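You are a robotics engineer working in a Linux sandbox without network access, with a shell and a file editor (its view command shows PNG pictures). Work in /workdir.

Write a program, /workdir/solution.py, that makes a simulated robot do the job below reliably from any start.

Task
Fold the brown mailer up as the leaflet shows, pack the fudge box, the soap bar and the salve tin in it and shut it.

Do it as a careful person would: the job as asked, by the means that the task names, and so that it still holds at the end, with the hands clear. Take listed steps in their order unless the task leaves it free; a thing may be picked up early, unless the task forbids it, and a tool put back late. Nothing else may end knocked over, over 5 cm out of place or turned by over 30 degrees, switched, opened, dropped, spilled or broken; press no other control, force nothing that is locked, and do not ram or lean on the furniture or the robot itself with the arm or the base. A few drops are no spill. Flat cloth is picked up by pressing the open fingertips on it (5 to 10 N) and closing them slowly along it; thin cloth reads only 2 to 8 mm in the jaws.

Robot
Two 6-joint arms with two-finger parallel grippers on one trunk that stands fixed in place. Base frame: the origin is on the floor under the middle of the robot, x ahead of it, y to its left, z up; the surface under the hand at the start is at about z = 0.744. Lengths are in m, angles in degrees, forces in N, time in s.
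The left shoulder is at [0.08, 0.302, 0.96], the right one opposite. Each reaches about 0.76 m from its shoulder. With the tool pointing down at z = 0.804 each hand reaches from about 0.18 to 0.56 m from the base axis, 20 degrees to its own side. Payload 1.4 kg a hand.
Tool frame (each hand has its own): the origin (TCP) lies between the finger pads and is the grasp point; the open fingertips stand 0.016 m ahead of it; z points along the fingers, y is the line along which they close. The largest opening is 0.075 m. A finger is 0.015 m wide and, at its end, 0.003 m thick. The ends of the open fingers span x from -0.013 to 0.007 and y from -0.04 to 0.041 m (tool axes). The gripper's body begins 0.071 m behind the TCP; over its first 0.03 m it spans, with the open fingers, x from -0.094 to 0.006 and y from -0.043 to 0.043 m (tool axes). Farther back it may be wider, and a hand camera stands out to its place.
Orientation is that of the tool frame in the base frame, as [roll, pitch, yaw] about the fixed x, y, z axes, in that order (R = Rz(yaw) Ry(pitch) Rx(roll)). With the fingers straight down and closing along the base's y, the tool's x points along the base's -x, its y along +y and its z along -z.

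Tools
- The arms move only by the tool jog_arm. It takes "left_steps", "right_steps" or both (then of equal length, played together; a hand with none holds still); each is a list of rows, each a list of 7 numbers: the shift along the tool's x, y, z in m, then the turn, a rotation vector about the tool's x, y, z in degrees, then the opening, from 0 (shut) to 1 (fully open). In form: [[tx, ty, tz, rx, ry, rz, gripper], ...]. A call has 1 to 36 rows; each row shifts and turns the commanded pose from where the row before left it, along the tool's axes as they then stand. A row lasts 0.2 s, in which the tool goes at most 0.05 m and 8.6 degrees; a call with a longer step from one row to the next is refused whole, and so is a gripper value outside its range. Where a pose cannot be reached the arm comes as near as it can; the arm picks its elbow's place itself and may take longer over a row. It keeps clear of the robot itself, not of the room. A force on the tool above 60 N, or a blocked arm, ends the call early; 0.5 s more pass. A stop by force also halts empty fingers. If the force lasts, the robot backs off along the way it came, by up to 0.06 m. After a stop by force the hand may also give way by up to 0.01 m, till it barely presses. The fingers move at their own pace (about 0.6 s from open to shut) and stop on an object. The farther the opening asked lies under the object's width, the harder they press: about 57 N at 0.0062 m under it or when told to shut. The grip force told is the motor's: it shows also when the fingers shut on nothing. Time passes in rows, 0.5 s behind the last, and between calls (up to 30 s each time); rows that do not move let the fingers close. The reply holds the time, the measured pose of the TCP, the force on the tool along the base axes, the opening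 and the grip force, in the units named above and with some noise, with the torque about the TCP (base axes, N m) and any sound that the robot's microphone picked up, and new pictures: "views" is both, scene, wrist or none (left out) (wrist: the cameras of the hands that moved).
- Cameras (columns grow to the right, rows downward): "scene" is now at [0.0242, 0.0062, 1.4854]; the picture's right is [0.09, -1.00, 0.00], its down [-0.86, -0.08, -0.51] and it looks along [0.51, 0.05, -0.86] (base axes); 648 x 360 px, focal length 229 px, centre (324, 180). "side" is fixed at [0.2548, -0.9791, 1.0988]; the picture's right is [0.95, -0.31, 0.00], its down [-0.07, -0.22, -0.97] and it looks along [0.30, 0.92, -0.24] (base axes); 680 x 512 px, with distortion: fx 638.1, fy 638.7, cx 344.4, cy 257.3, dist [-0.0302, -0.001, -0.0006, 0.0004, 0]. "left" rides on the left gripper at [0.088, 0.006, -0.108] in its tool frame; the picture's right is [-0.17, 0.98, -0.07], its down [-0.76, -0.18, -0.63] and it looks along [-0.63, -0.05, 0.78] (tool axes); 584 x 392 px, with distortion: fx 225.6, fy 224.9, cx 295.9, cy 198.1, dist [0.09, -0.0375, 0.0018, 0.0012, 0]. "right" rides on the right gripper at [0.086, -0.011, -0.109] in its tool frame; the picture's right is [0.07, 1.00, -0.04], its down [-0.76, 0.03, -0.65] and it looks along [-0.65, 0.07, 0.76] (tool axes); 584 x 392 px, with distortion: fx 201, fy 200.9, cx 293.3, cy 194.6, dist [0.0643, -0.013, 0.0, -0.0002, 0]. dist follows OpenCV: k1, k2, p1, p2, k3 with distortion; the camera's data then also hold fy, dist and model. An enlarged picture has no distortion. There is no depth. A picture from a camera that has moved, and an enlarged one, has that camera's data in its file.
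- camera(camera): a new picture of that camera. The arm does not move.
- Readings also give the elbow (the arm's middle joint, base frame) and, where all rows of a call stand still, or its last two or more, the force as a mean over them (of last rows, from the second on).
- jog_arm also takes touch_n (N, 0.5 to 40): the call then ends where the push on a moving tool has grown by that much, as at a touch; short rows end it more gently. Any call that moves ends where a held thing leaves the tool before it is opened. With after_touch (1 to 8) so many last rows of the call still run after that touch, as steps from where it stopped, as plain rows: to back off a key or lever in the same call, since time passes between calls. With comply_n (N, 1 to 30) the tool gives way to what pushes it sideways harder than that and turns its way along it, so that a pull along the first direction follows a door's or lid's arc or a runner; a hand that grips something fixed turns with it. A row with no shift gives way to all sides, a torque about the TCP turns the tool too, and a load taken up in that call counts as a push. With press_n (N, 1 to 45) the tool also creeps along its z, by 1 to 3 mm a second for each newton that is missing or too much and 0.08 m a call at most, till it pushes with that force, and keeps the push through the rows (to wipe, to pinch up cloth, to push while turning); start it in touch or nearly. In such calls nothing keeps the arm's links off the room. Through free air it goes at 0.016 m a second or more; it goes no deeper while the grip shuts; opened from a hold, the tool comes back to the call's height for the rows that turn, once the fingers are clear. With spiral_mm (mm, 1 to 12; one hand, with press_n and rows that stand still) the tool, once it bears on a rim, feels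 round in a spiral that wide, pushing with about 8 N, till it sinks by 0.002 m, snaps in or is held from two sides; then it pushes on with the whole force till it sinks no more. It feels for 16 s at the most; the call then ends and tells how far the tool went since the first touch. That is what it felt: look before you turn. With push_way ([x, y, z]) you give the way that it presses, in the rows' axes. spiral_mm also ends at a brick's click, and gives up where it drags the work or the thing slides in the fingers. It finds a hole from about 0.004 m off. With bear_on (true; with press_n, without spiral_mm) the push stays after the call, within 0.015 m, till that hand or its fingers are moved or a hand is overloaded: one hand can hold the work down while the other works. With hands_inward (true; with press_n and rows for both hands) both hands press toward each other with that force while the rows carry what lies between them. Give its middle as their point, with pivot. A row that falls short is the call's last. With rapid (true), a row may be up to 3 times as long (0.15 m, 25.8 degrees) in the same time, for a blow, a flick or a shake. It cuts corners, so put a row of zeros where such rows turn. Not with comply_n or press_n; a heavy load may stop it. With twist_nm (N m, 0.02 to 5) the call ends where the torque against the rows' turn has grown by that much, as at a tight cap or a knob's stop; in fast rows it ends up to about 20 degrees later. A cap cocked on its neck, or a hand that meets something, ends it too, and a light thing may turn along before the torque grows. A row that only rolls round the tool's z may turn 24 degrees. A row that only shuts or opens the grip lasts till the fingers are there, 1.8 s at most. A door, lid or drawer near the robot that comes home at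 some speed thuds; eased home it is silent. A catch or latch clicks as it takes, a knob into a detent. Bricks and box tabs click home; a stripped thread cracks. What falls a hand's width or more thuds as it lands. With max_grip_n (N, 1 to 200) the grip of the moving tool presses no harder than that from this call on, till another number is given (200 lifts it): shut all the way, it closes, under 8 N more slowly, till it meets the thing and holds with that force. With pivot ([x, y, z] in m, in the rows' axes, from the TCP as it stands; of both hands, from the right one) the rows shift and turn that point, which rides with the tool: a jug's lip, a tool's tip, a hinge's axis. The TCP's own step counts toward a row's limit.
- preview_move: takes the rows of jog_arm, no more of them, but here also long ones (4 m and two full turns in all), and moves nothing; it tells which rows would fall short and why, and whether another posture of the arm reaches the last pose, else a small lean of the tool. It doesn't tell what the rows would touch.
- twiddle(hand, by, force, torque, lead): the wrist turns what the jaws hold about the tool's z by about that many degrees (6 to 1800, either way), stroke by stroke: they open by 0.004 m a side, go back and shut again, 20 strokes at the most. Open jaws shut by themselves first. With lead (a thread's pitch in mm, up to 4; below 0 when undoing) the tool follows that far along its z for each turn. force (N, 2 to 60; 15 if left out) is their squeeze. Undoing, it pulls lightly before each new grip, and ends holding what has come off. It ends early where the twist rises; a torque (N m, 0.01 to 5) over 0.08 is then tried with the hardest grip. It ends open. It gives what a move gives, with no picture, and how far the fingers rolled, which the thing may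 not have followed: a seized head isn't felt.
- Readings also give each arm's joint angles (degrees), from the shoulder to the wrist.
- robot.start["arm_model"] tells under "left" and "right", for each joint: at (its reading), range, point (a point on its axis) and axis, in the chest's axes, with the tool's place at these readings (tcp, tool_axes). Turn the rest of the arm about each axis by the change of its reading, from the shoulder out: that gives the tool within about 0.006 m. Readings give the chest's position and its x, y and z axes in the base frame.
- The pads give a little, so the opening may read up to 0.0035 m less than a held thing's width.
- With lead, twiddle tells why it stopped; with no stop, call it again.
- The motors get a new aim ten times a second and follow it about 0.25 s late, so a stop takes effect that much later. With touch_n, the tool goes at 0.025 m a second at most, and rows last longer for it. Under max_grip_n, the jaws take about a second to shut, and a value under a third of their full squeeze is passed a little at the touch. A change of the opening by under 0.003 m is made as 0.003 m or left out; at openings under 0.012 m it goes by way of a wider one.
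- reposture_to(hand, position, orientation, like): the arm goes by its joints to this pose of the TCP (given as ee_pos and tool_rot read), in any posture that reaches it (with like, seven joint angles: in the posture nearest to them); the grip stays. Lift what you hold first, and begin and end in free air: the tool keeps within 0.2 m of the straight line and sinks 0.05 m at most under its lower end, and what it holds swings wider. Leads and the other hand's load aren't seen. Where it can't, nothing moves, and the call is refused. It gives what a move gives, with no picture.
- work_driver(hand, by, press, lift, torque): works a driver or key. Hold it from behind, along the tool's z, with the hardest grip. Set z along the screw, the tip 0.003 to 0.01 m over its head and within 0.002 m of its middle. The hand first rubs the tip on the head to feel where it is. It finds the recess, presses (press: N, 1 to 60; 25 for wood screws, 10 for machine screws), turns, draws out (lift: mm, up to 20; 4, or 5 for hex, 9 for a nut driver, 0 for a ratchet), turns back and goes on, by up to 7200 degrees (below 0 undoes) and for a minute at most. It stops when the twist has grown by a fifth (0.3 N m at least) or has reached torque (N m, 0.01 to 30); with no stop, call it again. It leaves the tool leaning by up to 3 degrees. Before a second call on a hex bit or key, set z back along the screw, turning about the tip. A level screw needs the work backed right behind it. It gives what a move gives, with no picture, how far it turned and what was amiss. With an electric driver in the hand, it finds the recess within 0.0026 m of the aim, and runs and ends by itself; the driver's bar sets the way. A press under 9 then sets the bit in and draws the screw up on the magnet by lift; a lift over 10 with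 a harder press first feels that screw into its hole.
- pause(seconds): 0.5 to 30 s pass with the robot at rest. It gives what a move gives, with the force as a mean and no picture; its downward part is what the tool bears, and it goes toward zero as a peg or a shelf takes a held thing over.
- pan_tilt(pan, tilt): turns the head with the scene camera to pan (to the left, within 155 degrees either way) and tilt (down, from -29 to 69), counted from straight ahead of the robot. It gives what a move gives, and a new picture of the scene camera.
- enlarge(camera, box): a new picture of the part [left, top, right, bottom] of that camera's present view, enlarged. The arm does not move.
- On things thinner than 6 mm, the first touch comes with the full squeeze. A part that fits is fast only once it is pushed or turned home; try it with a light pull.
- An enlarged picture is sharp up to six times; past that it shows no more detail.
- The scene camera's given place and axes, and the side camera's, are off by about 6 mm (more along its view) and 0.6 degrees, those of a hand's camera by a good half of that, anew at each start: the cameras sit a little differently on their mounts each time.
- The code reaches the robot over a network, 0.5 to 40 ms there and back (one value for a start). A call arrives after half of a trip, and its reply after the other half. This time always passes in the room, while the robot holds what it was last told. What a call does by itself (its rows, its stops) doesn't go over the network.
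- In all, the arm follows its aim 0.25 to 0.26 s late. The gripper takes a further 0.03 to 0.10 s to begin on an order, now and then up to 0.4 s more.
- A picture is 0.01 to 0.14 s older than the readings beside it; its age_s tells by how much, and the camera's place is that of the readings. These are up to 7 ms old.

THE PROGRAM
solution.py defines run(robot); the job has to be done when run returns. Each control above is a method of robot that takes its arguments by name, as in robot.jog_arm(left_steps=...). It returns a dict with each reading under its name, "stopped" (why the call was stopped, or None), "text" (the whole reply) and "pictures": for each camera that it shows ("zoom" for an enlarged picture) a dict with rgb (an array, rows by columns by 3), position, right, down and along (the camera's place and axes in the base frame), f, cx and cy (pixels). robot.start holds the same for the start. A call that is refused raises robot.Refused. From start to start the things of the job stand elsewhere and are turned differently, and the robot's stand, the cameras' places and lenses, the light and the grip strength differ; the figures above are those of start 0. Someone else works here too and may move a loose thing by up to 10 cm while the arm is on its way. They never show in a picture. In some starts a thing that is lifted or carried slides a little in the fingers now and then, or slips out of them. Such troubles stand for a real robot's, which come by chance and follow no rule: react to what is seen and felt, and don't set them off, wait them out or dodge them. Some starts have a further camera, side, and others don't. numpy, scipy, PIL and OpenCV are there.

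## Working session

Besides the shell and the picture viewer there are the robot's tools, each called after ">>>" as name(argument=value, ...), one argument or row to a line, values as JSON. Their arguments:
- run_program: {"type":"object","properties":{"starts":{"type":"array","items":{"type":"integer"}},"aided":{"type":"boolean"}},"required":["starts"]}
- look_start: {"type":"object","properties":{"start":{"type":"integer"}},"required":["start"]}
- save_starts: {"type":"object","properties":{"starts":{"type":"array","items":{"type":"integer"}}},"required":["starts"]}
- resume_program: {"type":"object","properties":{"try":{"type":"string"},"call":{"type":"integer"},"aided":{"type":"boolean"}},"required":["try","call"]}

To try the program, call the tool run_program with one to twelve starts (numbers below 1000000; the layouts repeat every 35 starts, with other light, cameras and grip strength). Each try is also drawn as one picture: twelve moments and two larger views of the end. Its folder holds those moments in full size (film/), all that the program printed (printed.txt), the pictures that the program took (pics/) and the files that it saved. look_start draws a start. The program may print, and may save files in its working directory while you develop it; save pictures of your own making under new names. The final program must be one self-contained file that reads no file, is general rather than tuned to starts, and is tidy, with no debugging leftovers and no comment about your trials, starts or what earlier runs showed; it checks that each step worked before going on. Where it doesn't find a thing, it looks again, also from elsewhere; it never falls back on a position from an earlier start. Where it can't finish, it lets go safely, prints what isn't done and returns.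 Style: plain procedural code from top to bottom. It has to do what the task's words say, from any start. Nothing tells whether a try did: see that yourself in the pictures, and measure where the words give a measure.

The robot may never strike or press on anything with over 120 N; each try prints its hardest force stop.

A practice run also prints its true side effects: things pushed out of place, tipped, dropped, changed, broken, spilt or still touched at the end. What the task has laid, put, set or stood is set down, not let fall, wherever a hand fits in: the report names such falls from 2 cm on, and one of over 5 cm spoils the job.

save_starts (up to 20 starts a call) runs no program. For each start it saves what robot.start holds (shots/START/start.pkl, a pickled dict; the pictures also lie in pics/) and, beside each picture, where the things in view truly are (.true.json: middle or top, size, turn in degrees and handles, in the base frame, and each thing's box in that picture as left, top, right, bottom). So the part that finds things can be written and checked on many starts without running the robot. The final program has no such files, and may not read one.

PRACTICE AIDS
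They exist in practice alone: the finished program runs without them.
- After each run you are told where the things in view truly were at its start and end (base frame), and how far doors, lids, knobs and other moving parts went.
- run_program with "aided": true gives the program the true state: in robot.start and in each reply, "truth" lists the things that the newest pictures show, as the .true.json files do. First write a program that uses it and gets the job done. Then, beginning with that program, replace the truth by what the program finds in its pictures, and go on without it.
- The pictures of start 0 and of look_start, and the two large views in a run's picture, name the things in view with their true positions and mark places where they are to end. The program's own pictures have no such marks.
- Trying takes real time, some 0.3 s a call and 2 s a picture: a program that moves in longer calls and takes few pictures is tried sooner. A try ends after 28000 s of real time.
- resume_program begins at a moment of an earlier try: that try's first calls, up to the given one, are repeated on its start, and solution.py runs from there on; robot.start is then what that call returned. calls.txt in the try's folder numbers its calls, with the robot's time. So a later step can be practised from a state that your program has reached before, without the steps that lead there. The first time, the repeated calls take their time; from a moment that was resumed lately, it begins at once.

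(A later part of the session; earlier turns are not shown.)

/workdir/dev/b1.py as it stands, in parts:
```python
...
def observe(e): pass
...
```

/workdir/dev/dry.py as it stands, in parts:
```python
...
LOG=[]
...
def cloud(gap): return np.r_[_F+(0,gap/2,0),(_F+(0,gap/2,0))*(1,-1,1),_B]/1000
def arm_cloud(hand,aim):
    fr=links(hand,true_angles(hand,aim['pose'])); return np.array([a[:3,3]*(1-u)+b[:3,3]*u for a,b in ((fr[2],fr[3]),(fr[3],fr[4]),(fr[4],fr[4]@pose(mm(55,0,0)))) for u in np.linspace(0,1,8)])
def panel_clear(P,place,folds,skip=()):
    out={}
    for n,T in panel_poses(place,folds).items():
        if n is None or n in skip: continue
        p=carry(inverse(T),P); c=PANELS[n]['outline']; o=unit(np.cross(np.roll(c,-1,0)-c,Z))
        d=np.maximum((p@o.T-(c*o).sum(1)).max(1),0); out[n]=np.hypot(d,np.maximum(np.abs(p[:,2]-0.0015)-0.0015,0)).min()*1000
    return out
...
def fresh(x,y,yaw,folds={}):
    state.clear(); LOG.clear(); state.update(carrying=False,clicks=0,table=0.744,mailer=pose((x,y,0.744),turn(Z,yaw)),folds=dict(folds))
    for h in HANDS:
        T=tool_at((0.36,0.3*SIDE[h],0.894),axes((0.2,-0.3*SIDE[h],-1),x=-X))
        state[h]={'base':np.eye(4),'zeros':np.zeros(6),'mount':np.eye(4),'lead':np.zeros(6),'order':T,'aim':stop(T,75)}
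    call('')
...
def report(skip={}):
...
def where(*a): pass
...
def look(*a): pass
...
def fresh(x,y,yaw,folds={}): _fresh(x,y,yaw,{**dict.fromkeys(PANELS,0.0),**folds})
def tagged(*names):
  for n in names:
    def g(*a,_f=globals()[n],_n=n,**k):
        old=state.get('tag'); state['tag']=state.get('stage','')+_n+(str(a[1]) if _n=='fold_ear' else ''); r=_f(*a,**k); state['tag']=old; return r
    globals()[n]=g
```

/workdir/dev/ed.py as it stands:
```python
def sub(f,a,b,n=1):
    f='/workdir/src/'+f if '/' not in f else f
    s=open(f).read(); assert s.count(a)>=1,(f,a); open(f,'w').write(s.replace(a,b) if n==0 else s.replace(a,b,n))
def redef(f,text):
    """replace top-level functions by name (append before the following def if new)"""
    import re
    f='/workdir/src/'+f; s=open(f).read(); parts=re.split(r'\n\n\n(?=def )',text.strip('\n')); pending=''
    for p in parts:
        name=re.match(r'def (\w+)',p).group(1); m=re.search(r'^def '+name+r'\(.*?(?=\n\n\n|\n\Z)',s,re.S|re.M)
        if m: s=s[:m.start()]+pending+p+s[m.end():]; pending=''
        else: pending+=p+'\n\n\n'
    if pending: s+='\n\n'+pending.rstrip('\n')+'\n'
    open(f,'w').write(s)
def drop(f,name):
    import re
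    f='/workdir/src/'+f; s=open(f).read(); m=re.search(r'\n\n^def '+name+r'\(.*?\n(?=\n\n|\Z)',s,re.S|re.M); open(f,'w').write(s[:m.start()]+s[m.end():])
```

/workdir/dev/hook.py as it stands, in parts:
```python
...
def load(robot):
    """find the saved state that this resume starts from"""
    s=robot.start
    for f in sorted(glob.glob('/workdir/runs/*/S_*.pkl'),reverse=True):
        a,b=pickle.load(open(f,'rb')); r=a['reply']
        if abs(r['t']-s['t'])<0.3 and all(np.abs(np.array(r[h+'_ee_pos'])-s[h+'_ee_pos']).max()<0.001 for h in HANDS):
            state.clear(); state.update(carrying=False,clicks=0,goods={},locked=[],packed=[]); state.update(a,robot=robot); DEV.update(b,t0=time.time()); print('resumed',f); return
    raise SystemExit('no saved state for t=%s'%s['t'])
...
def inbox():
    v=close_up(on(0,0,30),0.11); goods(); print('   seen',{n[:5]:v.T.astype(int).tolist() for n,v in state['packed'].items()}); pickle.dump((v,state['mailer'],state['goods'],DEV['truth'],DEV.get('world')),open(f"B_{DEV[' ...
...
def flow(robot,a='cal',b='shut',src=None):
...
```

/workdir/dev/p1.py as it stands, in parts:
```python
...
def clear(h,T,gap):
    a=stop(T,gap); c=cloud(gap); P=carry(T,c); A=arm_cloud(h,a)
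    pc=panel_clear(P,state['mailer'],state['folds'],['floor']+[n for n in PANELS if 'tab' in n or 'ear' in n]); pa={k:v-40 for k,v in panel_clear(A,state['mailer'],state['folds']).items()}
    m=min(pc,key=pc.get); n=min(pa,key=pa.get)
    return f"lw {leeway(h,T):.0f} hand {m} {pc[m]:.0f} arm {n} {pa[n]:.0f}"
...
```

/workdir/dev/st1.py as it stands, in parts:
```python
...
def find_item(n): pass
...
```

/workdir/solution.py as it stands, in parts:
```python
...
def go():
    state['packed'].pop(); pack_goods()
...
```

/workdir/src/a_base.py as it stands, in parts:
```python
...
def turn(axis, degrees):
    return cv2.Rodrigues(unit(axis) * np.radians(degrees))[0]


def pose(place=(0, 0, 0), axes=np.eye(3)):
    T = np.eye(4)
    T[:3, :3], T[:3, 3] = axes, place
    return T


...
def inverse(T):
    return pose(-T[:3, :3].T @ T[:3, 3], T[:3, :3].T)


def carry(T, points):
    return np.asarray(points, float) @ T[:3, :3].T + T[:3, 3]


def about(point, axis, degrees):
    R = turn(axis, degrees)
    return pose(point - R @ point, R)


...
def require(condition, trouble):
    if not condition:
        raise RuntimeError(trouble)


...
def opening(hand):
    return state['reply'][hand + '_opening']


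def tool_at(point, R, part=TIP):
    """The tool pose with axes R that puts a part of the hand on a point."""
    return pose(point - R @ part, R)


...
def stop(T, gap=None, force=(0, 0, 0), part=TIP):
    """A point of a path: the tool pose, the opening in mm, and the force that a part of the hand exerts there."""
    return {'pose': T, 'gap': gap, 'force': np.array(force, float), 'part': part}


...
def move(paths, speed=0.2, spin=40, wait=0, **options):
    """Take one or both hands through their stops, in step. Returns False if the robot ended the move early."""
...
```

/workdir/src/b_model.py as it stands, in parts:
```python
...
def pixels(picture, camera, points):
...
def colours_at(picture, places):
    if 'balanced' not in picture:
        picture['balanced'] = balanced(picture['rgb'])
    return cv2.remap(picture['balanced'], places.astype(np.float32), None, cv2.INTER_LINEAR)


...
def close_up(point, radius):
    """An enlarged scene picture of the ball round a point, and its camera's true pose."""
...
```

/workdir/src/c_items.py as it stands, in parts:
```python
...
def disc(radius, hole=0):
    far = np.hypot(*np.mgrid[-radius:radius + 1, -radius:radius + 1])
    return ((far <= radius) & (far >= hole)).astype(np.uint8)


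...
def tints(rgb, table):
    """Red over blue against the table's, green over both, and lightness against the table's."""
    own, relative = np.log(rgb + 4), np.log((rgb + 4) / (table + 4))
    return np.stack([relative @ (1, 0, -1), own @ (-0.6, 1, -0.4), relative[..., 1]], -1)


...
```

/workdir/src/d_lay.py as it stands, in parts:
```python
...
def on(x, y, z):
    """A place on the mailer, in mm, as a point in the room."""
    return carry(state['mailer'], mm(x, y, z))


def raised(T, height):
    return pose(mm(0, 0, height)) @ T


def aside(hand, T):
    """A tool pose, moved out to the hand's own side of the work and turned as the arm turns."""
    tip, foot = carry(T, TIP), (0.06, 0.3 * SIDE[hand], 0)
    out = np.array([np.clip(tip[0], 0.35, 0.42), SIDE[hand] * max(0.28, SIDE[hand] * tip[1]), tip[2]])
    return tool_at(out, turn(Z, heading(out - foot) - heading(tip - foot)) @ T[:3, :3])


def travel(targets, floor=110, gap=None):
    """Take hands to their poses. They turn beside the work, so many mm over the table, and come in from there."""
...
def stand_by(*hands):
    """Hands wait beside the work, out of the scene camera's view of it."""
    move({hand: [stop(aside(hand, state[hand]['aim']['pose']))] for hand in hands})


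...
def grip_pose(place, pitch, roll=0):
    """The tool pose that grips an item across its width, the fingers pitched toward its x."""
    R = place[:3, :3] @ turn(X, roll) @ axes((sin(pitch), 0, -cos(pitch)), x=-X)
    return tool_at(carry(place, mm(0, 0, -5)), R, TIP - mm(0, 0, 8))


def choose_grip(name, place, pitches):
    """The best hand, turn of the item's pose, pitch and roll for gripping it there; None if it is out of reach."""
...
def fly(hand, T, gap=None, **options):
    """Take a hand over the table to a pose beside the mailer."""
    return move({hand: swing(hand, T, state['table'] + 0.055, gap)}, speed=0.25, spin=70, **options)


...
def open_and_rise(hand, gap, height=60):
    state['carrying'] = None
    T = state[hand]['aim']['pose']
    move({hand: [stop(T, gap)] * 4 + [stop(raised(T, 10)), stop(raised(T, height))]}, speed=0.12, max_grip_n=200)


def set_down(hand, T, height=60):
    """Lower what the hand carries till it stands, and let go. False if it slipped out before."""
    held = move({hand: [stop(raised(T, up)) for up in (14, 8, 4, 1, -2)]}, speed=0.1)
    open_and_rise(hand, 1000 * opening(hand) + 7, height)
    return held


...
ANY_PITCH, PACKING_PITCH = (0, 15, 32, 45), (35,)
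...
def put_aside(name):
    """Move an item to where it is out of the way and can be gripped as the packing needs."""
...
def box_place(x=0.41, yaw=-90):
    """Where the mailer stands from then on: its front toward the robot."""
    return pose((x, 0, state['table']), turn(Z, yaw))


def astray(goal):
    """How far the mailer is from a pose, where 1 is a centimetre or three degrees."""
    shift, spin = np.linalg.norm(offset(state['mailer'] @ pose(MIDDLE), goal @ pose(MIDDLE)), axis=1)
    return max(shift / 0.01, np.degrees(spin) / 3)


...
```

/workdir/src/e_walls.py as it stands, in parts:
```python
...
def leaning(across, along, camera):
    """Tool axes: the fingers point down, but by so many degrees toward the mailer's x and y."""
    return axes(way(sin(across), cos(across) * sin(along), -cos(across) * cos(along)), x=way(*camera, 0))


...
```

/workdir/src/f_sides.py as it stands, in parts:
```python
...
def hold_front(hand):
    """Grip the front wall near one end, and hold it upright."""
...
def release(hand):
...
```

```bash
cd /workdir && cat > dev/p7.py <<'E'
import pickle
exec(open('/workdir/dev/dry.py').read())
a,_=pickle.load(open('runs/109_start28/S_box.pkl','rb'))
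print({k:round(v) for k,v in a['folds'].items() if k in('lid','tuck','back wall','left wing')})
for lid in (-2,5):
 for pitch in (35,25,15):
  for y in (6,10,14,18):
    o=''
    for roll in (0,4,8,12,16):
        fresh(0.41,0,-90,{**a['folds'],'lid':lid}); h='left'; out=Y; w=55
        res={}
        for up in (0,20,40,70):
            spot=np.array([0,y,3]); yaw=90+90*ACROSS[h]
            level=grip_pose(state['mailer']@pose(spot/1000+TALL*Z,turn(Z,yaw)),pitch)
            T=raised(about(on(*spot-w/2*out),way(*np.cross(out,Z)),roll)@level,up)
            c=cloud(w+7); P=carry(T,c)
            for n,v in panel_clear(P[c[:,2]<0.005],state['mailer'],state['folds']).items(): res[n]=min(v,res.get(n,99))
            for n,v in panel_clear(arm_cloud(h,{'pose':T}),state['mailer'],state['folds']).items(): res['A'+n]=min(v-40,res.get('A'+n,99))
        o+=f" | r{roll} "+' '.join(''.join(k[0] for k in n.split())+f'={v:.0f}' for n,v in res.items() if v<12 and n!='floor')
    print('lid',lid,'p',pitch,'y',y,o)
E
python3 dev/p7.py
```

```text
{'back wall': 90, 'lid': -4, 'tuck': 24, 'left wing': 1}
lid -2 p 35 y 6  | r0 fw=7 bw=0 l=0 t=0 A=-14 A=-39 Aw=8 | r4 fw=2 bw=2 l=0 t=0 A=-2 A=-33 | r8 fw=0 bw=7 l=4 t=5 A=11 A=-20 | r12 fw=0 l=9 t=12 A=-5 | r16 fw=0 A=9
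lid -2 p 35 y 10  | r0 fw=11 bw=0 l=0 t=0 A=-16 A=-40 Aw=6 | r4 fw=6 bw=0 l=0 t=0 A=-5 A=-36 | r8 fw=2 bw=4 l=0 t=1 A=8 A=-24 | r12 fw=0 bw=10 l=5 t=8 A=-10 | r16 fw=0 l=11 A=5
lid -2 p 35 y 14  | r0 bw=0 l=0 t=0 A=-18 A=-38 Aw=3 | r4 fw=10 bw=0 l=0 t=0 A=-7 A=-40 Aw=11 | r8 fw=6 bw=2 l=0 t=0 A=5 A=-28 | r12 fw=1 bw=6 l=1 t=4 A=-14 | r16 fw=0 bw=11 l=7 A=1
lid -2 p 35 y 18  | r0 bw=0 l=0 t=0 lw=11 A=-19 A=-40 Aw=1 | r4 bw=0 l=0 t=0 A=-9 A=-39 Aw=9 | r8 fw=9 bw=0 l=0 t=0 A=2 A=-32 | r12 fw=5 bw=2 l=0 t=1 A=-18 | r16 fw=0 bw=8 l=3 t=9 A=-4
lid -2 p 25 y 6  | r0 fw=10 bw=0 l=0 t=0 A=-10 A=-39 | r4 fw=5 bw=4 l=0 t=1 A=2 A=-33 | r8 fw=0 bw=10 l=5 t=7 A=-19 | r12 fw=0 l=11 A=-4 | r16 fw=0 A=11
lid -2 p 25 y 10  | r0 bw=0 l=0 t=0 A=-12 A=-40 | r4 fw=8 bw=2 l=0 t=0 A=-1 A=-37 | r8 fw=3 bw=6 l=1 t=3 A=12 A=-23 | r12 fw=0 l=7 t=10 A=-8 | r16 fw=0 A=7
lid -2 p 25 y 14  | r0 bw=0 l=0 t=0 A=-13 A=-40 | r4 fw=11 bw=0 l=0 t=0 A=-3 A=-40 | r8 fw=6 bw=2 l=0 t=0 A=9 A=-27 | r12 fw=1 bw=9 l=3 t=6 A=-12 | r16 fw=0 l=9 A=3
lid -2 p 25 y 18  | r0 bw=0 l=0 t=0 A=-15 A=-40 | r4 bw=0 l=0 t=0 A=-5 A=-38 | r8 fw=10 bw=0 l=0 t=0 A=6 A=-31 | r12 fw=5 bw=5 l=0 t=2 A=-16 | r16 fw=0 bw=10 l=5 t=9 A=-1
lid -2 p 15 y 6  | r0 fw=12 bw=2 l=0 t=0 rw=10 A=-11 A=-39 | r4 fw=7 bw=6 l=0 t=4 rw=11 A=1 A=-32 | r8 fw=3 bw=12 l=6 t=10 A=-18 | r12 fw=0 A=-3 | r16 fw=0
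lid -2 p 15 y 10  | r0 bw=0 l=0 t=0 rw=11 A=-13 A=-40 | r4 fw=10 bw=2 l=0 t=1 rw=10 A=-2 A=-36 | r8 fw=5 bw=8 l=2 t=6 A=11 A=-22 | r12 fw=0 l=8 t=12 A=-7 | r16 fw=0 A=8
lid -2 p 15 y 14  | r0 bw=0 l=0 t=0 rw=10 A=-14 A=-39 | r4 bw=0 l=0 t=0 rw=10 A=-4 A=-40 | r8 fw=8 bw=5 l=0 t=2 rw=11 A=8 A=-26 | r12 fw=3 bw=10 l=4 t=8 A=-11 | r16 fw=0 l=11 A=4
lid -2 p 15 y 18  | r0 bw=0 l=0 t=0 rw=10 A=-15 A=-40 | r4 bw=0 l=0 t=0 rw=11 A=-7 A=-39 | r8 fw=11 bw=1 l=0 t=0 rw=10 A=5 A=-30 | r12 fw=6 bw=6 l=0 t=4 A=-15 | r16 fw=2 bw=11 l=7 t=11 A=-0
lid 5 p 35 y 6  | r0 fw=7 bw=0 l=0 t=0 lw=11 A=-19 A=-40 Aw=-1 | r4 fw=2 bw=2 l=0 t=0 A=-9 A=-40 Aw=6 | r8 fw=0 bw=7 l=0 t=0 A=1 A=-39 | r12 fw=0 l=1 t=0 A=-25 | r16 fw=0 l=6 t=2 A=-11
lid 5 p 35 y 10  | r0 fw=11 bw=0 l=0 t=0 lw=7 A=-21 A=-40 Aw=-3 | r4 fw=6 bw=0 l=0 t=0 A=-11 A=-40 Aw=3 | r8 fw=2 bw=4 l=0 t=0 A=-1 A=-39 Aw=11 | r12 fw=0 bw=10 l=0 t=0 A=10 A=-30 | r16 fw=0 l=2 t=0 A=-15
lid 5 p 35 y 14  | r0 bw=0 l=0 t=0 lw=3 A=-23 A=-40 Aw=-6 | r4 fw=10 bw=0 l=0 t=0 A=-13 A=-40 Aw=1 | r8 fw=6 bw=2 l=0 t=0 A=-4 A=-40 Aw=8 | r12 fw=1 bw=6 l=0 t=0 A=7 A=-34 | r16 fw=0 bw=11 l=0 t=0 A=-19
lid 5 p 35 y 18  | r0 bw=0 l=0 t=0 lw=0 A=-24 A=-40 Aw=-8 | r4 bw=0 l=0 t=0 lw=9 A=-16 A=-40 Aw=-1 | r8 fw=9 bw=0 l=0 t=0 A=-6 A=-40 Aw=6 | r12 fw=5 bw=2 l=0 t=0 A=4 A=-37 | r16 fw=0 bw=8 l=0 t=0 A=-23
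lid 5 p 25 y 6  | r0 fw=10 bw=0 l=0 t=0 A=-14 A=-40 | r4 fw=5 bw=4 l=0 t=0 A=-5 A=-40 | r8 fw=0 bw=10 l=0 t=0 A=5 A=-35 | r12 fw=0 l=2 t=0 A=-23 | r16 fw=0 l=8 t=3 A=-8
lid 5 p 25 y 10  | r0 bw=0 l=0 t=0 A=-16 A=-40 | r4 fw=8 bw=2 l=0 t=0 A=-7 A=-40 | r8 fw=3 bw=6 l=0 t=0 A=3 A=-37 | r12 fw=0 l=0 t=0 A=-26 | r16 fw=0 l=4 t=0 A=-12
lid 5 p 25 y 14  | r0 bw=0 l=0 t=0 A=-17 A=-40 | r4 fw=11 bw=0 l=0 t=0 A=-9 A=-40 | r8 fw=6 bw=2 l=0 t=0 A=0 A=-39 | r12 fw=1 bw=9 l=0 t=0 A=11 A=-30 | r16 fw=0 l=0 t=0 A=-16
lid 5 p 25 y 18  | r0 bw=0 l=0 t=0 lw=9 A=-18 A=-40 | r4 bw=0 l=0 t=0 A=-10 A=-40 | r8 fw=10 bw=0 l=0 t=0 A=-1 A=-40 | r12 fw=5 bw=5 l=0 t=0 A=9 A=-32 | r16 fw=0 bw=10 l=0 t=0 A=-20
lid 5 p 15 y 6  | r0 fw=12 bw=2 l=0 t=0 rw=10 A=-15 A=-40 | r4 fw=7 bw=6 l=0 t=0 rw=10 A=-7 A=-40 | r8 fw=3 bw=12 l=0 t=0 rw=10 A=5 A=-36 | r12 fw=0 l=3 t=1 A=-22 | r16 fw=0 l=9 t=6 A=-7
lid 5 p 15 y 10  | r0 bw=0 l=0 t=0 rw=10 A=-16 A=-40 | r4 fw=10 bw=2 l=0 t=0 rw=10 A=-8 A=-40 | r8 fw=5 bw=8 l=0 t=0 rw=10 A=2 A=-38 | r12 fw=0 l=0 t=0 rw=11 A=-26 | r16 fw=0 l=5 t=3 A=-12
lid 5 p 15 y 14  | r0 bw=0 l=0 t=0 rw=11 A=-17 A=-40 | r4 bw=0 l=0 t=0 rw=10 A=-9 A=-40 | r8 fw=8 bw=5 l=0 t=0 rw=10 A=-1 A=-40 | r12 fw=3 bw=10 l=0 t=0 rw=10 A=11 A=-30 | r16 fw=0 l=1 t=0 A=-16
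lid 5 p 15 y 18  | r0 bw=0 l=0 t=0 lw=9 rw=10 A=-18 A=-40 | r4 bw=0 l=0 t=0 rw=10 A=-11 A=-40 | r8 fw=11 bw=1 l=0 t=0 rw=10 A=-3 A=-40 | r12 fw=6 bw=6 l=0 t=0 rw=10 A=8 A=-33 | r16 fw=2 bw=11 l=0 t=0 rw=11 A=-20
```

```bash
cd /workdir && cat dev/bv.py; python3 dev/bv.py '115_start7[01]/B_4*' '116*/B_*'
```

```text
import pickle,cv2,numpy as np,glob,sys
fs=sorted(sum([glob.glob('/workdir/runs/'+a+'.pkl') for a in sys.argv[1:]],[]))
ims=[cv2.putText(pickle.load(open(f,'rb'))[0][0]['rgb'][:,110:540].copy(),f[14:],(0,12),0,0.45,(255,255,0)) for f in fs]
ims=ims+[0*ims[0]]*(-len(ims)%3)
cv2.imwrite('/workdir/pics/m.png',np.vstack([np.hstack(ims[i:i+3]) for i in range(0,len(ims),3)])[...,::-1])
```

```bash
cd /workdir && cat > dev/p7.py <<'E'
import pickle,itertools
exec(open('/workdir/dev/dry.py').read())
a,_=pickle.load(open('runs/109_start28/S_box.pkl','rb'))
rows=[]
fresh(0.41,0,-90,{**a['folds'],'lid':0}); h='right'; w=55
for pitch,y,roll,yw in itertools.product((45,35,25),(-4,0,4,8,12,16),(0,5,10),(0,30,40,50,60,70)):
        res={}
        for up in (0,25,50,70):
            spot=np.array([0,y,3]); yaw=90+yw*ACROSS[h]; out=turn(Z,yaw)@Y; out*=np.sign(out[1]+1e-9)
            level=grip_pose(state['mailer']@pose(spot/1000+TALL*Z,turn(Z,yaw)),pitch)
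            T=raised(about(on(*spot-w/2*out),way(*np.cross(out,Z)),roll)@level,up)
            c=cloud(w+6); P=carry(T,c)
            for n,v in panel_clear(P[c[:,2]<0.005],state['mailer'],state['folds']).items(): res[n]=min(v,res.get(n,99))
            for n,v in panel_clear(arm_cloud(h,{'pose':T}),state['mailer'],state['folds']).items(): res['A '+n]=min(v-40,res.get('A '+n,99))
            if up==0: p=1000*carry(inverse(state['mailer']),P); ex=p[p[:,2]<24,0]; ex=(ex.min()+w/2,ex.max()-w/2)
        del res['floor']
        rows.append((yw,-min(res.values()),pitch,y,roll,np.round(ex,1),' '.join(''.join(k[0] for k in n.split())+f'={v:.0f}' for n,v in res.items() if v<14)))
for yw in sorted({r[0] for r in rows}):
    for p in (35,45):
      for r in sorted([r for r in rows if r[0]==yw and r[2]==p],key=lambda r:r[1])[:2]: print(r)
E
python3 dev/p7.py
```

```text
(0, np.float64(-9.19258135148066), 35, -4, 0, array([-8.,  8.]), 'fw=9 t=11')
(0, np.float64(-7.636302094560125), 35, 0, 0, array([-8.,  8.]), 'fw=12 l=13 t=8')
(0, np.float64(-8.629197158323779), 45, 16, 0, array([-8.8,  8.8]), 'fw=10 t=9')
(0, np.float64(-6.994945451810592), 45, 12, 0, array([-8.8,  8.8]), 'fw=7 t=12')
(30, np.float64(-0.0), 35, -4, 0, array([-7.2,  9. ]), 'fw=0 l=0 t=0')
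(30, np.float64(-0.0), 35, -4, 5, array([-8.7,  4.5]), 'fw=0 l=2 t=0')
(30, np.float64(-0.0), 45, -4, 0, array([-6.4, 73.6]), 'fw=0 l=12 t=3')
(30, np.float64(-0.0), 45, -4, 5, array([-7.7, 72.2]), 'fw=0 t=6')
(40, np.float64(-0.0), 35, -4, 0, array([-5.4,  7.1]), 'fw=0 l=0 t=0')
(40, np.float64(-0.0), 35, -4, 5, array([-6.8,  2.2]), 'fw=0 l=0 t=0')
(40, np.float64(-0.0), 45, -4, 0, array([-4.5, 94.9]), 'fw=0 l=7 t=0 rwt=12 riw=12')
(40, np.float64(-0.0), 45, -4, 5, array([-5.7, 93.6]), 'fw=0 l=14 t=2')
(50, np.float64(-0.0), 35, -4, 0, array([-2.6,  4.1]), 'fw=0 l=0 t=0 rfe=12 row=9 rwt=14 At=7')
(50, np.float64(-0.0), 35, -4, 5, array([-3.8, -1. ]), 'fw=0 l=0 t=0 rfe=12 row=10')
(50, np.float64(-0.0), 45, -4, 0, array([ -1.6, 112.4]), 'fw=0 l=3 t=0 rfe=11 row=11 rwt=10 riw=10')
(50, np.float64(-0.0), 45, -4, 5, array([ -2.6, 111.4]), 'fw=0 l=12 t=0')
(60, np.float64(-0.0), 35, -4, 5, array([ 0.2, -5.1]), 'fw=0 l=0 t=0 rfe=10 row=8 rwt=12 At=11')
(60, np.float64(-0.0), 35, -4, 10, array([-0.7, -8. ]), 'fw=0 l=10 t=0 rfe=11 row=8 rwt=10')
(60, np.float64(-0.0), 45, -4, 0, array([  2.1, 125.7]), 'fw=0 l=0 t=0 rfe=7 row=4 rwt=5 riw=7 At=13')
(60, np.float64(-0.0), 45, -4, 5, array([  1.3, 124.9]), 'fw=0 l=10 t=0 rfe=9 row=5 rwt=6 riw=10')
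(70, np.float64(-0.0), 35, -4, 5, array([ 5., -9.]), 'fw=0 l=3 t=0 rfe=12 row=9 rwt=14 At=0')
(70, np.float64(-0.0), 35, -4, 10, array([  4.4, -12.5]), 'fw=0 t=2 rfe=12 row=10 rwt=14')
(70, np.float64(-0.0), 45, -4, 5, array([  6.1, 133.8]), 'fw=0 l=11 t=0 rfe=10 row=7 rwt=6 riw=11 At=11')
(70, np.float64(-0.0), 45, -4, 10, array([  5.3, 127.7]), 'fw=0 t=6 rfe=9 row=6 rwt=7 riw=10')
```

View /workdir/pics/m.png

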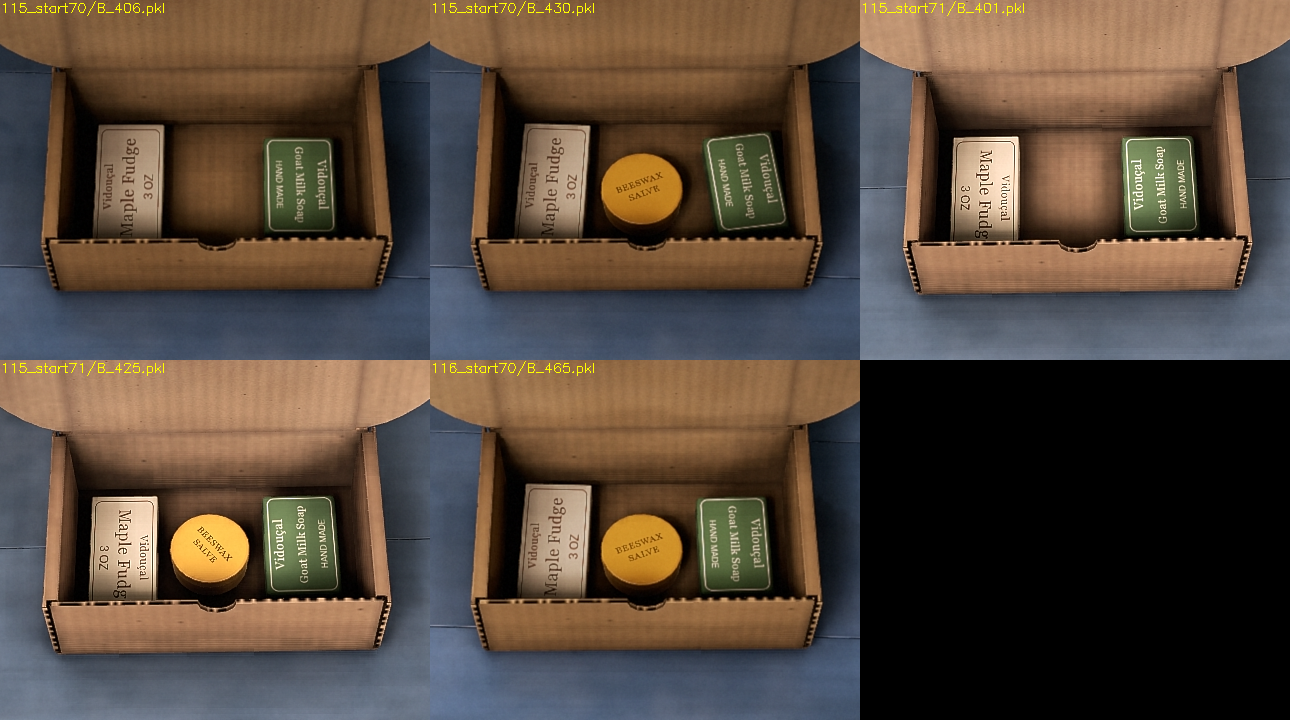

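```bash
cd /workdir && cat > dev/b2.py <<'E'
import glob,pickle,cv2,numpy as np,sys
for f in sorted(glob.glob('/workdir/src/*.py')): exec(compile(open(f).read(),f,'exec'))
np.set_printoptions(precision=2,suppress=True)
for f in sorted(sum([glob.glob('/workdir/runs/'+a+'.pkl') for a in sys.argv[1:]],[])):
    (picture,camera),M,G,T,W=pickle.load(open(f,'rb')); state['mailer']=M; o=f[14:-4]
    card = np.median(colours_at(picture, pixels(picture, camera, [[on(a, 57, 52) for a in range(-70, 71)]]))[0], 0)
    def at(c):
        rgb=colours_at(picture,pixels(picture,camera,[[on(c[0]+a,c[1]+b,23) for a in range(-12,13)] for b in range(-12,13)]))
        t=(tints(cv2.blur(rgb,(5,5)),card)-tints(card,card)).reshape(-1,3); return np.median(t,0)
    k=0
    for n in GOODS:
        c=carry(inverse(M)@W,T[n]['centre'])*1000 if n in T else None
        if c is not None and abs(c[0])<90 and abs(c[1])<58: o+=f' {n[:2]} {at(c)}'; k+=1
    if k<3: o+=f' floor {at((0,0))}'
    if k>1: print(o,card.round())
E
python3 dev/b2.py '11[456]*/B_*'
```

```text
114_start28/B_495 fu [-0.35  0.02  0.57] so [-0.46  0.29  0.25] floor [ 0.08  0.01 -0.04] [99. 79. 46.]
114_start28/B_519 fu [-0.34  0.02  0.42] so [-0.47  0.29  0.2 ] sa [1.16 0.45 0.42] [112.  90.  52.]
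115_start70/B_406 fu [-0.4  -0.    0.44] so [-0.46  0.26  0.19] floor [ 0.08  0.   -0.01] [114.  81.  50.]
115_start70/B_430 fu [-0.41  0.    0.44] so [-0.44  0.26  0.1 ] sa [0.88 0.3  0.36] [122.  85.  53.]
115_start71/B_401 fu [-0.25  0.04  0.34] so [-0.3   0.27  0.13] floor [ 0.05 -0.01 -0.05] [167. 131. 104.]
115_start71/B_425 fu [-0.24  0.04  0.33] so [-0.3   0.26  0.08] sa [0.52 0.24 0.37] [164. 128. 102.]
115_start72/B_403 fu [-0.23  0.04  0.35] so [-0.38  0.27  0.09] floor [ 0.09  0.   -0.11] [113.  92.  63.]
115_start72/B_427 fu [-0.25  0.03  0.35] so [-0.39  0.27  0.09] sa [1.28 0.43 0.4 ] [115.  94.  63.]
115_start73/B_414 fu [-0.23  0.05  0.42] so [-0.31  0.32  0.04] floor [ 0.06 -0.01 -0.09] [157. 124.  92.]
115_start73/B_438 fu [-0.23  0.05  0.42] so [-0.32  0.34 -0.02] sa [0.94 0.36 0.33] [150. 116.  85.]
116_start70/B_465 fu [-0.45 -0.    0.43] so [-0.45  0.24  0.15] sa [0.8  0.29 0.33] [139.  99.  62.]
```

```bash
cd /workdir && cat > src/g_pack.py <<'E'


# ---------------------------------------------------------------- packing

SIDE_IN_BOX = {'fudge box': -1, 'soap bar': 1, 'salve tin': 0}


def look_inside():
    """See which of the goods are in the box, and between which corners, in mm, each of them lies."""
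    observe({})
    picture, camera = close_up(on(0, 0, 30), 0.11)
    x, y = np.meshgrid(np.arange(-92, 93), np.arange(-58, 59))
    points = carry(state['mailer'], np.stack([x, y, 0 * x + 23], -1) / 1000)
    rgb = cv2.blur(colours_at(picture, pixels(picture, camera, points)), (3, 3))
    card = np.median(colours_at(picture, pixels(picture, camera, [[on(a, 57, 52) for a in range(-70, 71)]]))[0], 0)
    hue, green, light = np.moveaxis(tints(rgb, card) - tints(card, card), 2, 0)
    state['packed'], free = {}, light > -0.9
    for name, mask in (('soap bar', (green > 0.15) & (hue < 0.2)), ('salve tin', (hue > 0.33) & (light > 0)),
                       ('fudge box', (hue < -0.11) & (light > -0.3))):
        mask = cv2.morphologyEx(cv2.morphologyEx(np.uint8(mask & free), cv2.MORPH_CLOSE, disc(4)), cv2.MORPH_OPEN, disc(4)) > 0
        if mask.sum() > 400:
            state['packed'][name], free = np.percentile(np.c_[x[mask], y[mask]], (0.1, 99.9), 0), free & ~mask


def berth(name):
    """Where an item lies in the box, in mm from the middle: the tin between the others, and all clear of the wings."""
    fudge, soap, tin = (1000 * state['goods'][kind]['size'][1] for kind in GOODS)
    half, packed = min(79.5, (fudge + soap + tin + 22) / 2), state['packed']
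    if name == 'salve tin':
        return np.clip((packed['fudge box'][1, 0] + packed['soap bar'][0, 0]) / 2, -20, 20) if len(packed) == 2 else 0
    return fudge / 2 - half if name == 'fudge box' else half - soap / 2


def inside_box(name, inward=0, up=0):
    """The tool pose that brings an item to the box's floor. The hand leans off the near wall, so one edge lands first."""
    s = SIDE_IN_BOX[name]
    x = berth(name) - s * inward
    level = grip_pose(state['mailer'] @ pose(mm(x, 0, 3) + TALL * Z, turn(Z, 90)), PACKING_PITCH[0])
    return raised(about(on(x - 500 * s * state['goods'][name]['size'][1], 0, 3), way(0, -1, 0), 16 * s) @ level, up)


def put_in(name):
    """Bring an item into the box, unless it isn't gripped or slips out on the way."""
    taken = pick_up(name, PACKING_PITCH)
    if taken is None:
        return
    hand = taken[0]
    if fly(hand, aside(hand, inside_box(name, 14, 35))):
        observe({})
        over = pose(way(0, -0.02, 0)) @ inside_box(name, 14, 78)
        way_down = [inside_box(name, *at) for at in ((14, 76), (14, 72), (14, 68), (12, 50), (8, 34), (3, 28))]
        if move({hand: [stop(T) for T in [aside(hand, over), over] + way_down]}, wait=0.4):
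            look(hand)
            aim = pose(0.7 * lag(hand) * (1, 1, 0))
            set_down(hand, aim @ inside_box(name), 12, 5)
            where(hand)
            move({hand: [stop(aim @ T) for T in way_down[:1:-1] + [over]]})
            stand_by(hand)
            return
    open_and_rise(hand, 50)
    stand_by(hand)


def draw_in(hand):
    """A fingertip goes down by the wall on the hand's side, and draws the goods clear of where the wing comes down."""
    s = ACROSS[hand]
    R = turn(way(0, -s, 0), 22) @ leaning(0, PACKING_PITCH[0], (0, -1))
    path = [tool_at(on(s * x, y, z), R, pad(R, way(s, 0, 0), 62)) for x, y, z in (
        (70, -20, 105), (70, 0, 100), (72, 0, 70), (84, 0, 44), (90, 0, 34), (90, 0, 26), (90, 0, 18), (88, 0, 15),
        (83, 0, 15), (78, 0, 15), (77, 0, 15), (81, 0, 20), (81, 0, 36))]
    travel({hand: path[0]}, gap=62)
    move({hand: [stop(T) for T in path + path[2::-1]]}, speed=0.1)
    stand_by(hand)


def pack_goods():
    look_inside()
    for name in GOODS:
        for _ in range(7):
            if name in state['packed']:
                break
            if astray(box_place()) > 2:
                hold_front('right')
                release('right')
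            find_item(name)
            if choose_grip(name, state['goods'][name]['pose'], PACKING_PITCH) is None:
                put_aside(name)
            else:
                put_in(name)
                look_inside(); inbox()
        require(name in state['packed'], f'the {name} cannot be packed')
    for hand in HANDS * 2:
        if max((ACROSS[hand] * corners[:, 0]).max() for corners in state['packed'].values()) > 80.5:
            draw_in(hand)
            look_inside(); inbox()
E
python3 - <<'E'
exec(open('/workdir/dev/ed.py').read())
redef('d_lay.py','''def set_down(hand, T, height=60, slack=8):
    """Lower what the hand carries till it stands, and let go. False if it slipped out before."""
    held = move({hand: [stop(raised(T, up)) for up in (14, 8, 4, 1, -2)]}, speed=0.1)
    open_and_rise(hand, 1000 * opening(hand) + slack, height)
    return held
''')
E
cat > dev/p5.py <<'E'
import pickle
exec(open('/workdir/dev/dry.py').read())
a,_=pickle.load(open('runs/109_start28/S_box.pkl','rb'))
tagged('put_in','set_down','draw_in')
def goods(): pass
for n,w in zip(GOODS,(42,45,52)): a['goods'][n]['size']=np.array([0.08,w/1000])
for name in list(GOODS):
  for h in HANDS:
    fresh(0.41,0,-90,a['folds']); state.update(goods=a["goods"],packed={})
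    def pick_up(n,p):
        move({h:[stop(raised(grip_pose(pose((0.42,SIDE[h]*0.43,0.764)),35),40),1000*a['goods'][n]['size'][1]-1)]}); LOG.clear(); return h,0,0
    put_in(name); print(name); report()
for h in HANDS:
    fresh(0.41,0,-90,a['folds']); draw_in(h); report()
    for e in LOG[-30:-10:3]: print(np.round(1000*carry(inverse(state['mailer'])@e[1]['pose'],TIP+mm(0,31,0))),np.round(1000*carry(inverse(state['mailer'])@e[1]['pose'],TIP-mm(0,31,0))))
E
python3 dev/p5.py; python3 dev/b1.py '11[456]*/B_*' | tail -12
```

```text
fudge box
put_in left 32 leeway 48 [-15, 17, 127, 6, 87, -8] hands 176 table 60 {'tuck': 9}
set_down left 11 leeway 53 [46, 39, 102, 21, 125, 35] hands 192 table 30 {'floor': 12, 'front wall': 5, 'left front ear': 10, 'left wall top': 7, 'left inner wall': 6}
fudge box
put_in right 36 leeway 31 [7, 4, 144, -4, 106, 48] hands 182 table 60 {'tuck': 9}
set_down right 11 leeway 69 [48, 41, 106, -3, 106, 48] hands 180 table 30 {'floor': 12, 'front wall': 5, 'left front ear': 10, 'left wall top': 7, 'left inner wall': 6}
soap bar
put_in left 36 leeway 31 [7, 4, 144, -4, 106, 48] hands 183 table 61 {'tuck': 8}
set_down left 11 leeway 68 [47, 41, 107, -3, 106, 48] hands 181 table 31 {'floor': 12, 'front wall': 5, 'right front ear': 10, 'right wall top': 7, 'right inner wall': 6}
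soap bar
put_in right 32 leeway 48 [-15, 17, 127, 6, 87, -8] hands 174 table 61 {'tuck': 8}
set_down right 11 leeway 53 [46, 39, 102, 21, 125, 35] hands 190 table 31 {'floor': 12, 'front wall': 5, 'right front ear': 10, 'right wall top': 8, 'right inner wall': 6}
salve tin
put_in left 34 leeway 42 [13, 11, 133, 11, 116, 45] hands 184 table 62 {}
set_down left 11 leeway 63 [46, 38, 104, 11, 114, 41] hands 185 table 32 {'front wall': 10}
salve tin
put_in right 34 leeway 42 [13, 11, 133, 11, 116, 45] hands 184 table 62 {}
set_down right 11 leeway 63 [46, 38, 104, 11, 114, 41] hands 185 table 32 {'front wall': 10}
draw_in left 38 leeway 37 [-10, 8, 112, 51, 72, -7] hands 155 table 16 {'floor': 0, 'front wall': 0, 'left front ear': 2, 'left back ear': 7, 'left outer wall': 5, 'left wall top': 1, 'left inner wall': 0}
[-188.  -28.  105.] [-134.  -11.   82.]
[-70. -20. 105.] [-13. -20.  82.]
[-71.  -0.  85.] [-14.  -0.  62.]
[-84.  -0.  44.] [-27.  -0.  21.]
[-90.  -0.  18.] [-33.  -0.  -5.]
[-78.  -0.  15.] [-21.  -0.  -8.]
[-81.  -0.  36.] [-24.  -0.  13.]
draw_in right 38 leeway 37 [-10, 8, 112, 51, 72, -7] hands 155 table 16 {'floor': 0, 'front wall': 0, 'right front ear': 2, 'right back ear': 7, 'right outer wall': 5, 'right wall top': 1, 'right inner wall': 0}
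[134. -11.  82.] [188. -28. 105.]
[ 13. -20.  82.] [ 70. -20. 105.]
[14. -0. 62.] [71. -0. 85.]
[27. -0. 21.] [84. -0. 44.]
[33. -0. -5.] [90. -0. 18.]
[21. -0. -8.] [78. -0. 15.]
[24. -0. 13.] [81. -0. 36.]
115_start70/B_406 | fudge x -74..-33 e+1.3 w-1 | soap  x 28..72 e-1.1 w-2
115_start70/B_430 | fudge x -78..-36 e+1.8 w+0 | soap  x 35..83 e-2.2 w+2 | salve x -27..21 e-0.1 w-2
115_start71/B_377 | fudge x -77..-35 e+0.5 w+0
115_start71/B_401 | fudge x -77..-36 e+0.5 w-1 | soap  x 29..74 e-0.7 w-2
115_start71/B_425 | fudge x -78..-37 e+0.0 w-1 | soap  x 30..75 e-1.2 w-2 | salve x -27..20 e+0.8 w-2
115_start72/B_379 | fudge x -77..-33 e+1.0 w-1
115_start72/B_403 | fudge x -77..-33 e+1.0 w-1 | soap  x 29..71 e-1.1 w-3
115_start72/B_427 | fudge x -78..-34 e+1.5 w-1 | soap  x 34..75 e-2.1 w-4 | salve x -26..25 e-0.2 w-3
115_start73/B_390 | fudge x -79..-35 e+0.7 w-1
115_start73/B_414 | fudge x -80..-35 e+0.7 w+0 | soap  x 29..74 e-1.4 w-2
115_start73/B_438 | fudge x -80..-35 e+1.2 w+0 | soap  x 35..83 e-2.4 w+2 | salve x -27..22 e+0.2 w-2
116_start70/B_465 | fudge x -77..-35 e+1.8 w+0 | soap  x 31..75 e-1.2 w-2 | salve x -27..21 e-0.1 w-2
```

```bash
cd /workdir && python3 - <<'E'
exec(open('/workdir/dev/ed.py').read())
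redef('g_pack.py','''def draw_in(hand):
    """Shut fingertips go down by the wall on the hand's side, and draw the goods clear of where the wing comes down."""
    s = ACROSS[hand]
    R = turn(way(0, -s, 0), 20) @ leaning(0, PACKING_PITCH[0], (0, -1))
    path = [tool_at(on(s * x, y, z), R) for x, y, z in (
        (70, -20, 90), (70, 0, 85), (72, 0, 65), (83, 0, 44), (88, 0, 34), (88, 0, 26), (88, 0, 18), (86, 0, 15),
        (82, 0, 15), (79, 0, 15), (79, 0, 15), (83, 0, 20), (83, 0, 36))]
    travel({hand: path[0]}, gap=0)
    move({hand: [stop(T) for T in path + path[2::-1]]}, speed=0.1)
    stand_by(hand)
''')
E
sed -i '$d' dev/p5.py; python3 dev/p5.py | tail -2
cat > solution.py <<'E'
exec(open('/workdir/dev/hook.py').read())
def run(robot):
    flow(robot)
E
```

```text
draw_in left 36 leeway 37 [-10, 8, 112, 51, 72, -7] hands 192 table 29 {'front wall': 0, 'left front ear': 2, 'left back ear': 8, 'left outer wall': 5, 'left wall top': 1, 'left inner wall': 0}
draw_in right 36 leeway 37 [-10, 8, 112, 51, 72, -7] hands 192 table 29 {'front wall': 0, 'right front ear': 2, 'right back ear': 8, 'right outer wall': 5, 'right wall top': 1, 'right inner wall': 0}
```

```bash
cd /workdir && python3 - <<'E'
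exec(open('/workdir/dev/ed.py').read())
redef('g_pack.py','''def draw_in(hand):
    """Shut fingertips go down by the wall on the hand's side, and draw the goods clear of where the wing comes down."""
    s = ACROSS[hand]
    R = turn(way(0, -s, 0), 19) @ leaning(0, PACKING_PITCH[0], (0, -1))
    path = [tool_at(on(s * x, 7, z), R) for x, z in ((70, 85), (72, 65), (83, 44), (88, 34), (88, 26), (88, 18), (86, 15),
                                                     (82, 15), (79, 15), (79, 15), (83, 20), (83, 36))]
    over = pose(way(0, -0.02, 0)) @ path[0]
    travel({hand: over}, gap=0)
    move({hand: [stop(T) for T in path + path[1::-1] + [over]]}, speed=0.1)
    stand_by(hand)
''')
sub('g_pack.py',"pose(mm(x, 0, 3) + TALL * Z","pose(mm(x, 1, 3) + TALL * Z")
E
python3 dev/p5.py | tail -2
cat > dev/build.py <<'E'
# builds the self-contained program from src/, without the dev calls
import glob,re,sys
s=''.join(open(f).read() for f in sorted(glob.glob('/workdir/src/*.py')))
D=r"(?:some|where|look|look2|goods|inbox)\(.*\)"
s=re.sub(r"^ *print\('side view'.*\n",'',s,flags=re.M)
s=re.sub(r"^ *"+D+r"\n",'',s,flags=re.M)
s=re.sub(r"; "+D+r"$",'',s,flags=re.M)
s=re.sub(r"^ *state\['expected'\].*\n",'',s,flags=re.M)
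open(sys.argv[1] if len(sys.argv)>1 else '/workdir/solution.py','w').write(s)
E
python3 dev/build.py /tmp/s.py; python3 -m pyflakes /tmp/s.py 2>&1 | head; wc /tmp/s.py
```

```text
draw_in left 35 leeway 37 [-10, 8, 112, 51, 72, -7] hands 195 table 29 {'front wall': 5, 'tuck': 11, 'left front ear': 2, 'left back ear': 7, 'left outer wall': 4, 'left wall top': 0, 'left inner wall': 0}
draw_in right 35 leeway 37 [-10, 8, 112, 51, 72, -7] hands 195 table 29 {'front wall': 5, 'tuck': 11, 'right front ear': 2, 'right back ear': 7, 'right outer wall': 4, 'right wall top': 0, 'right inner wall': 0}
python3.13: No module named pyflakes
 1864 11827 90919 /tmp/s.py
```

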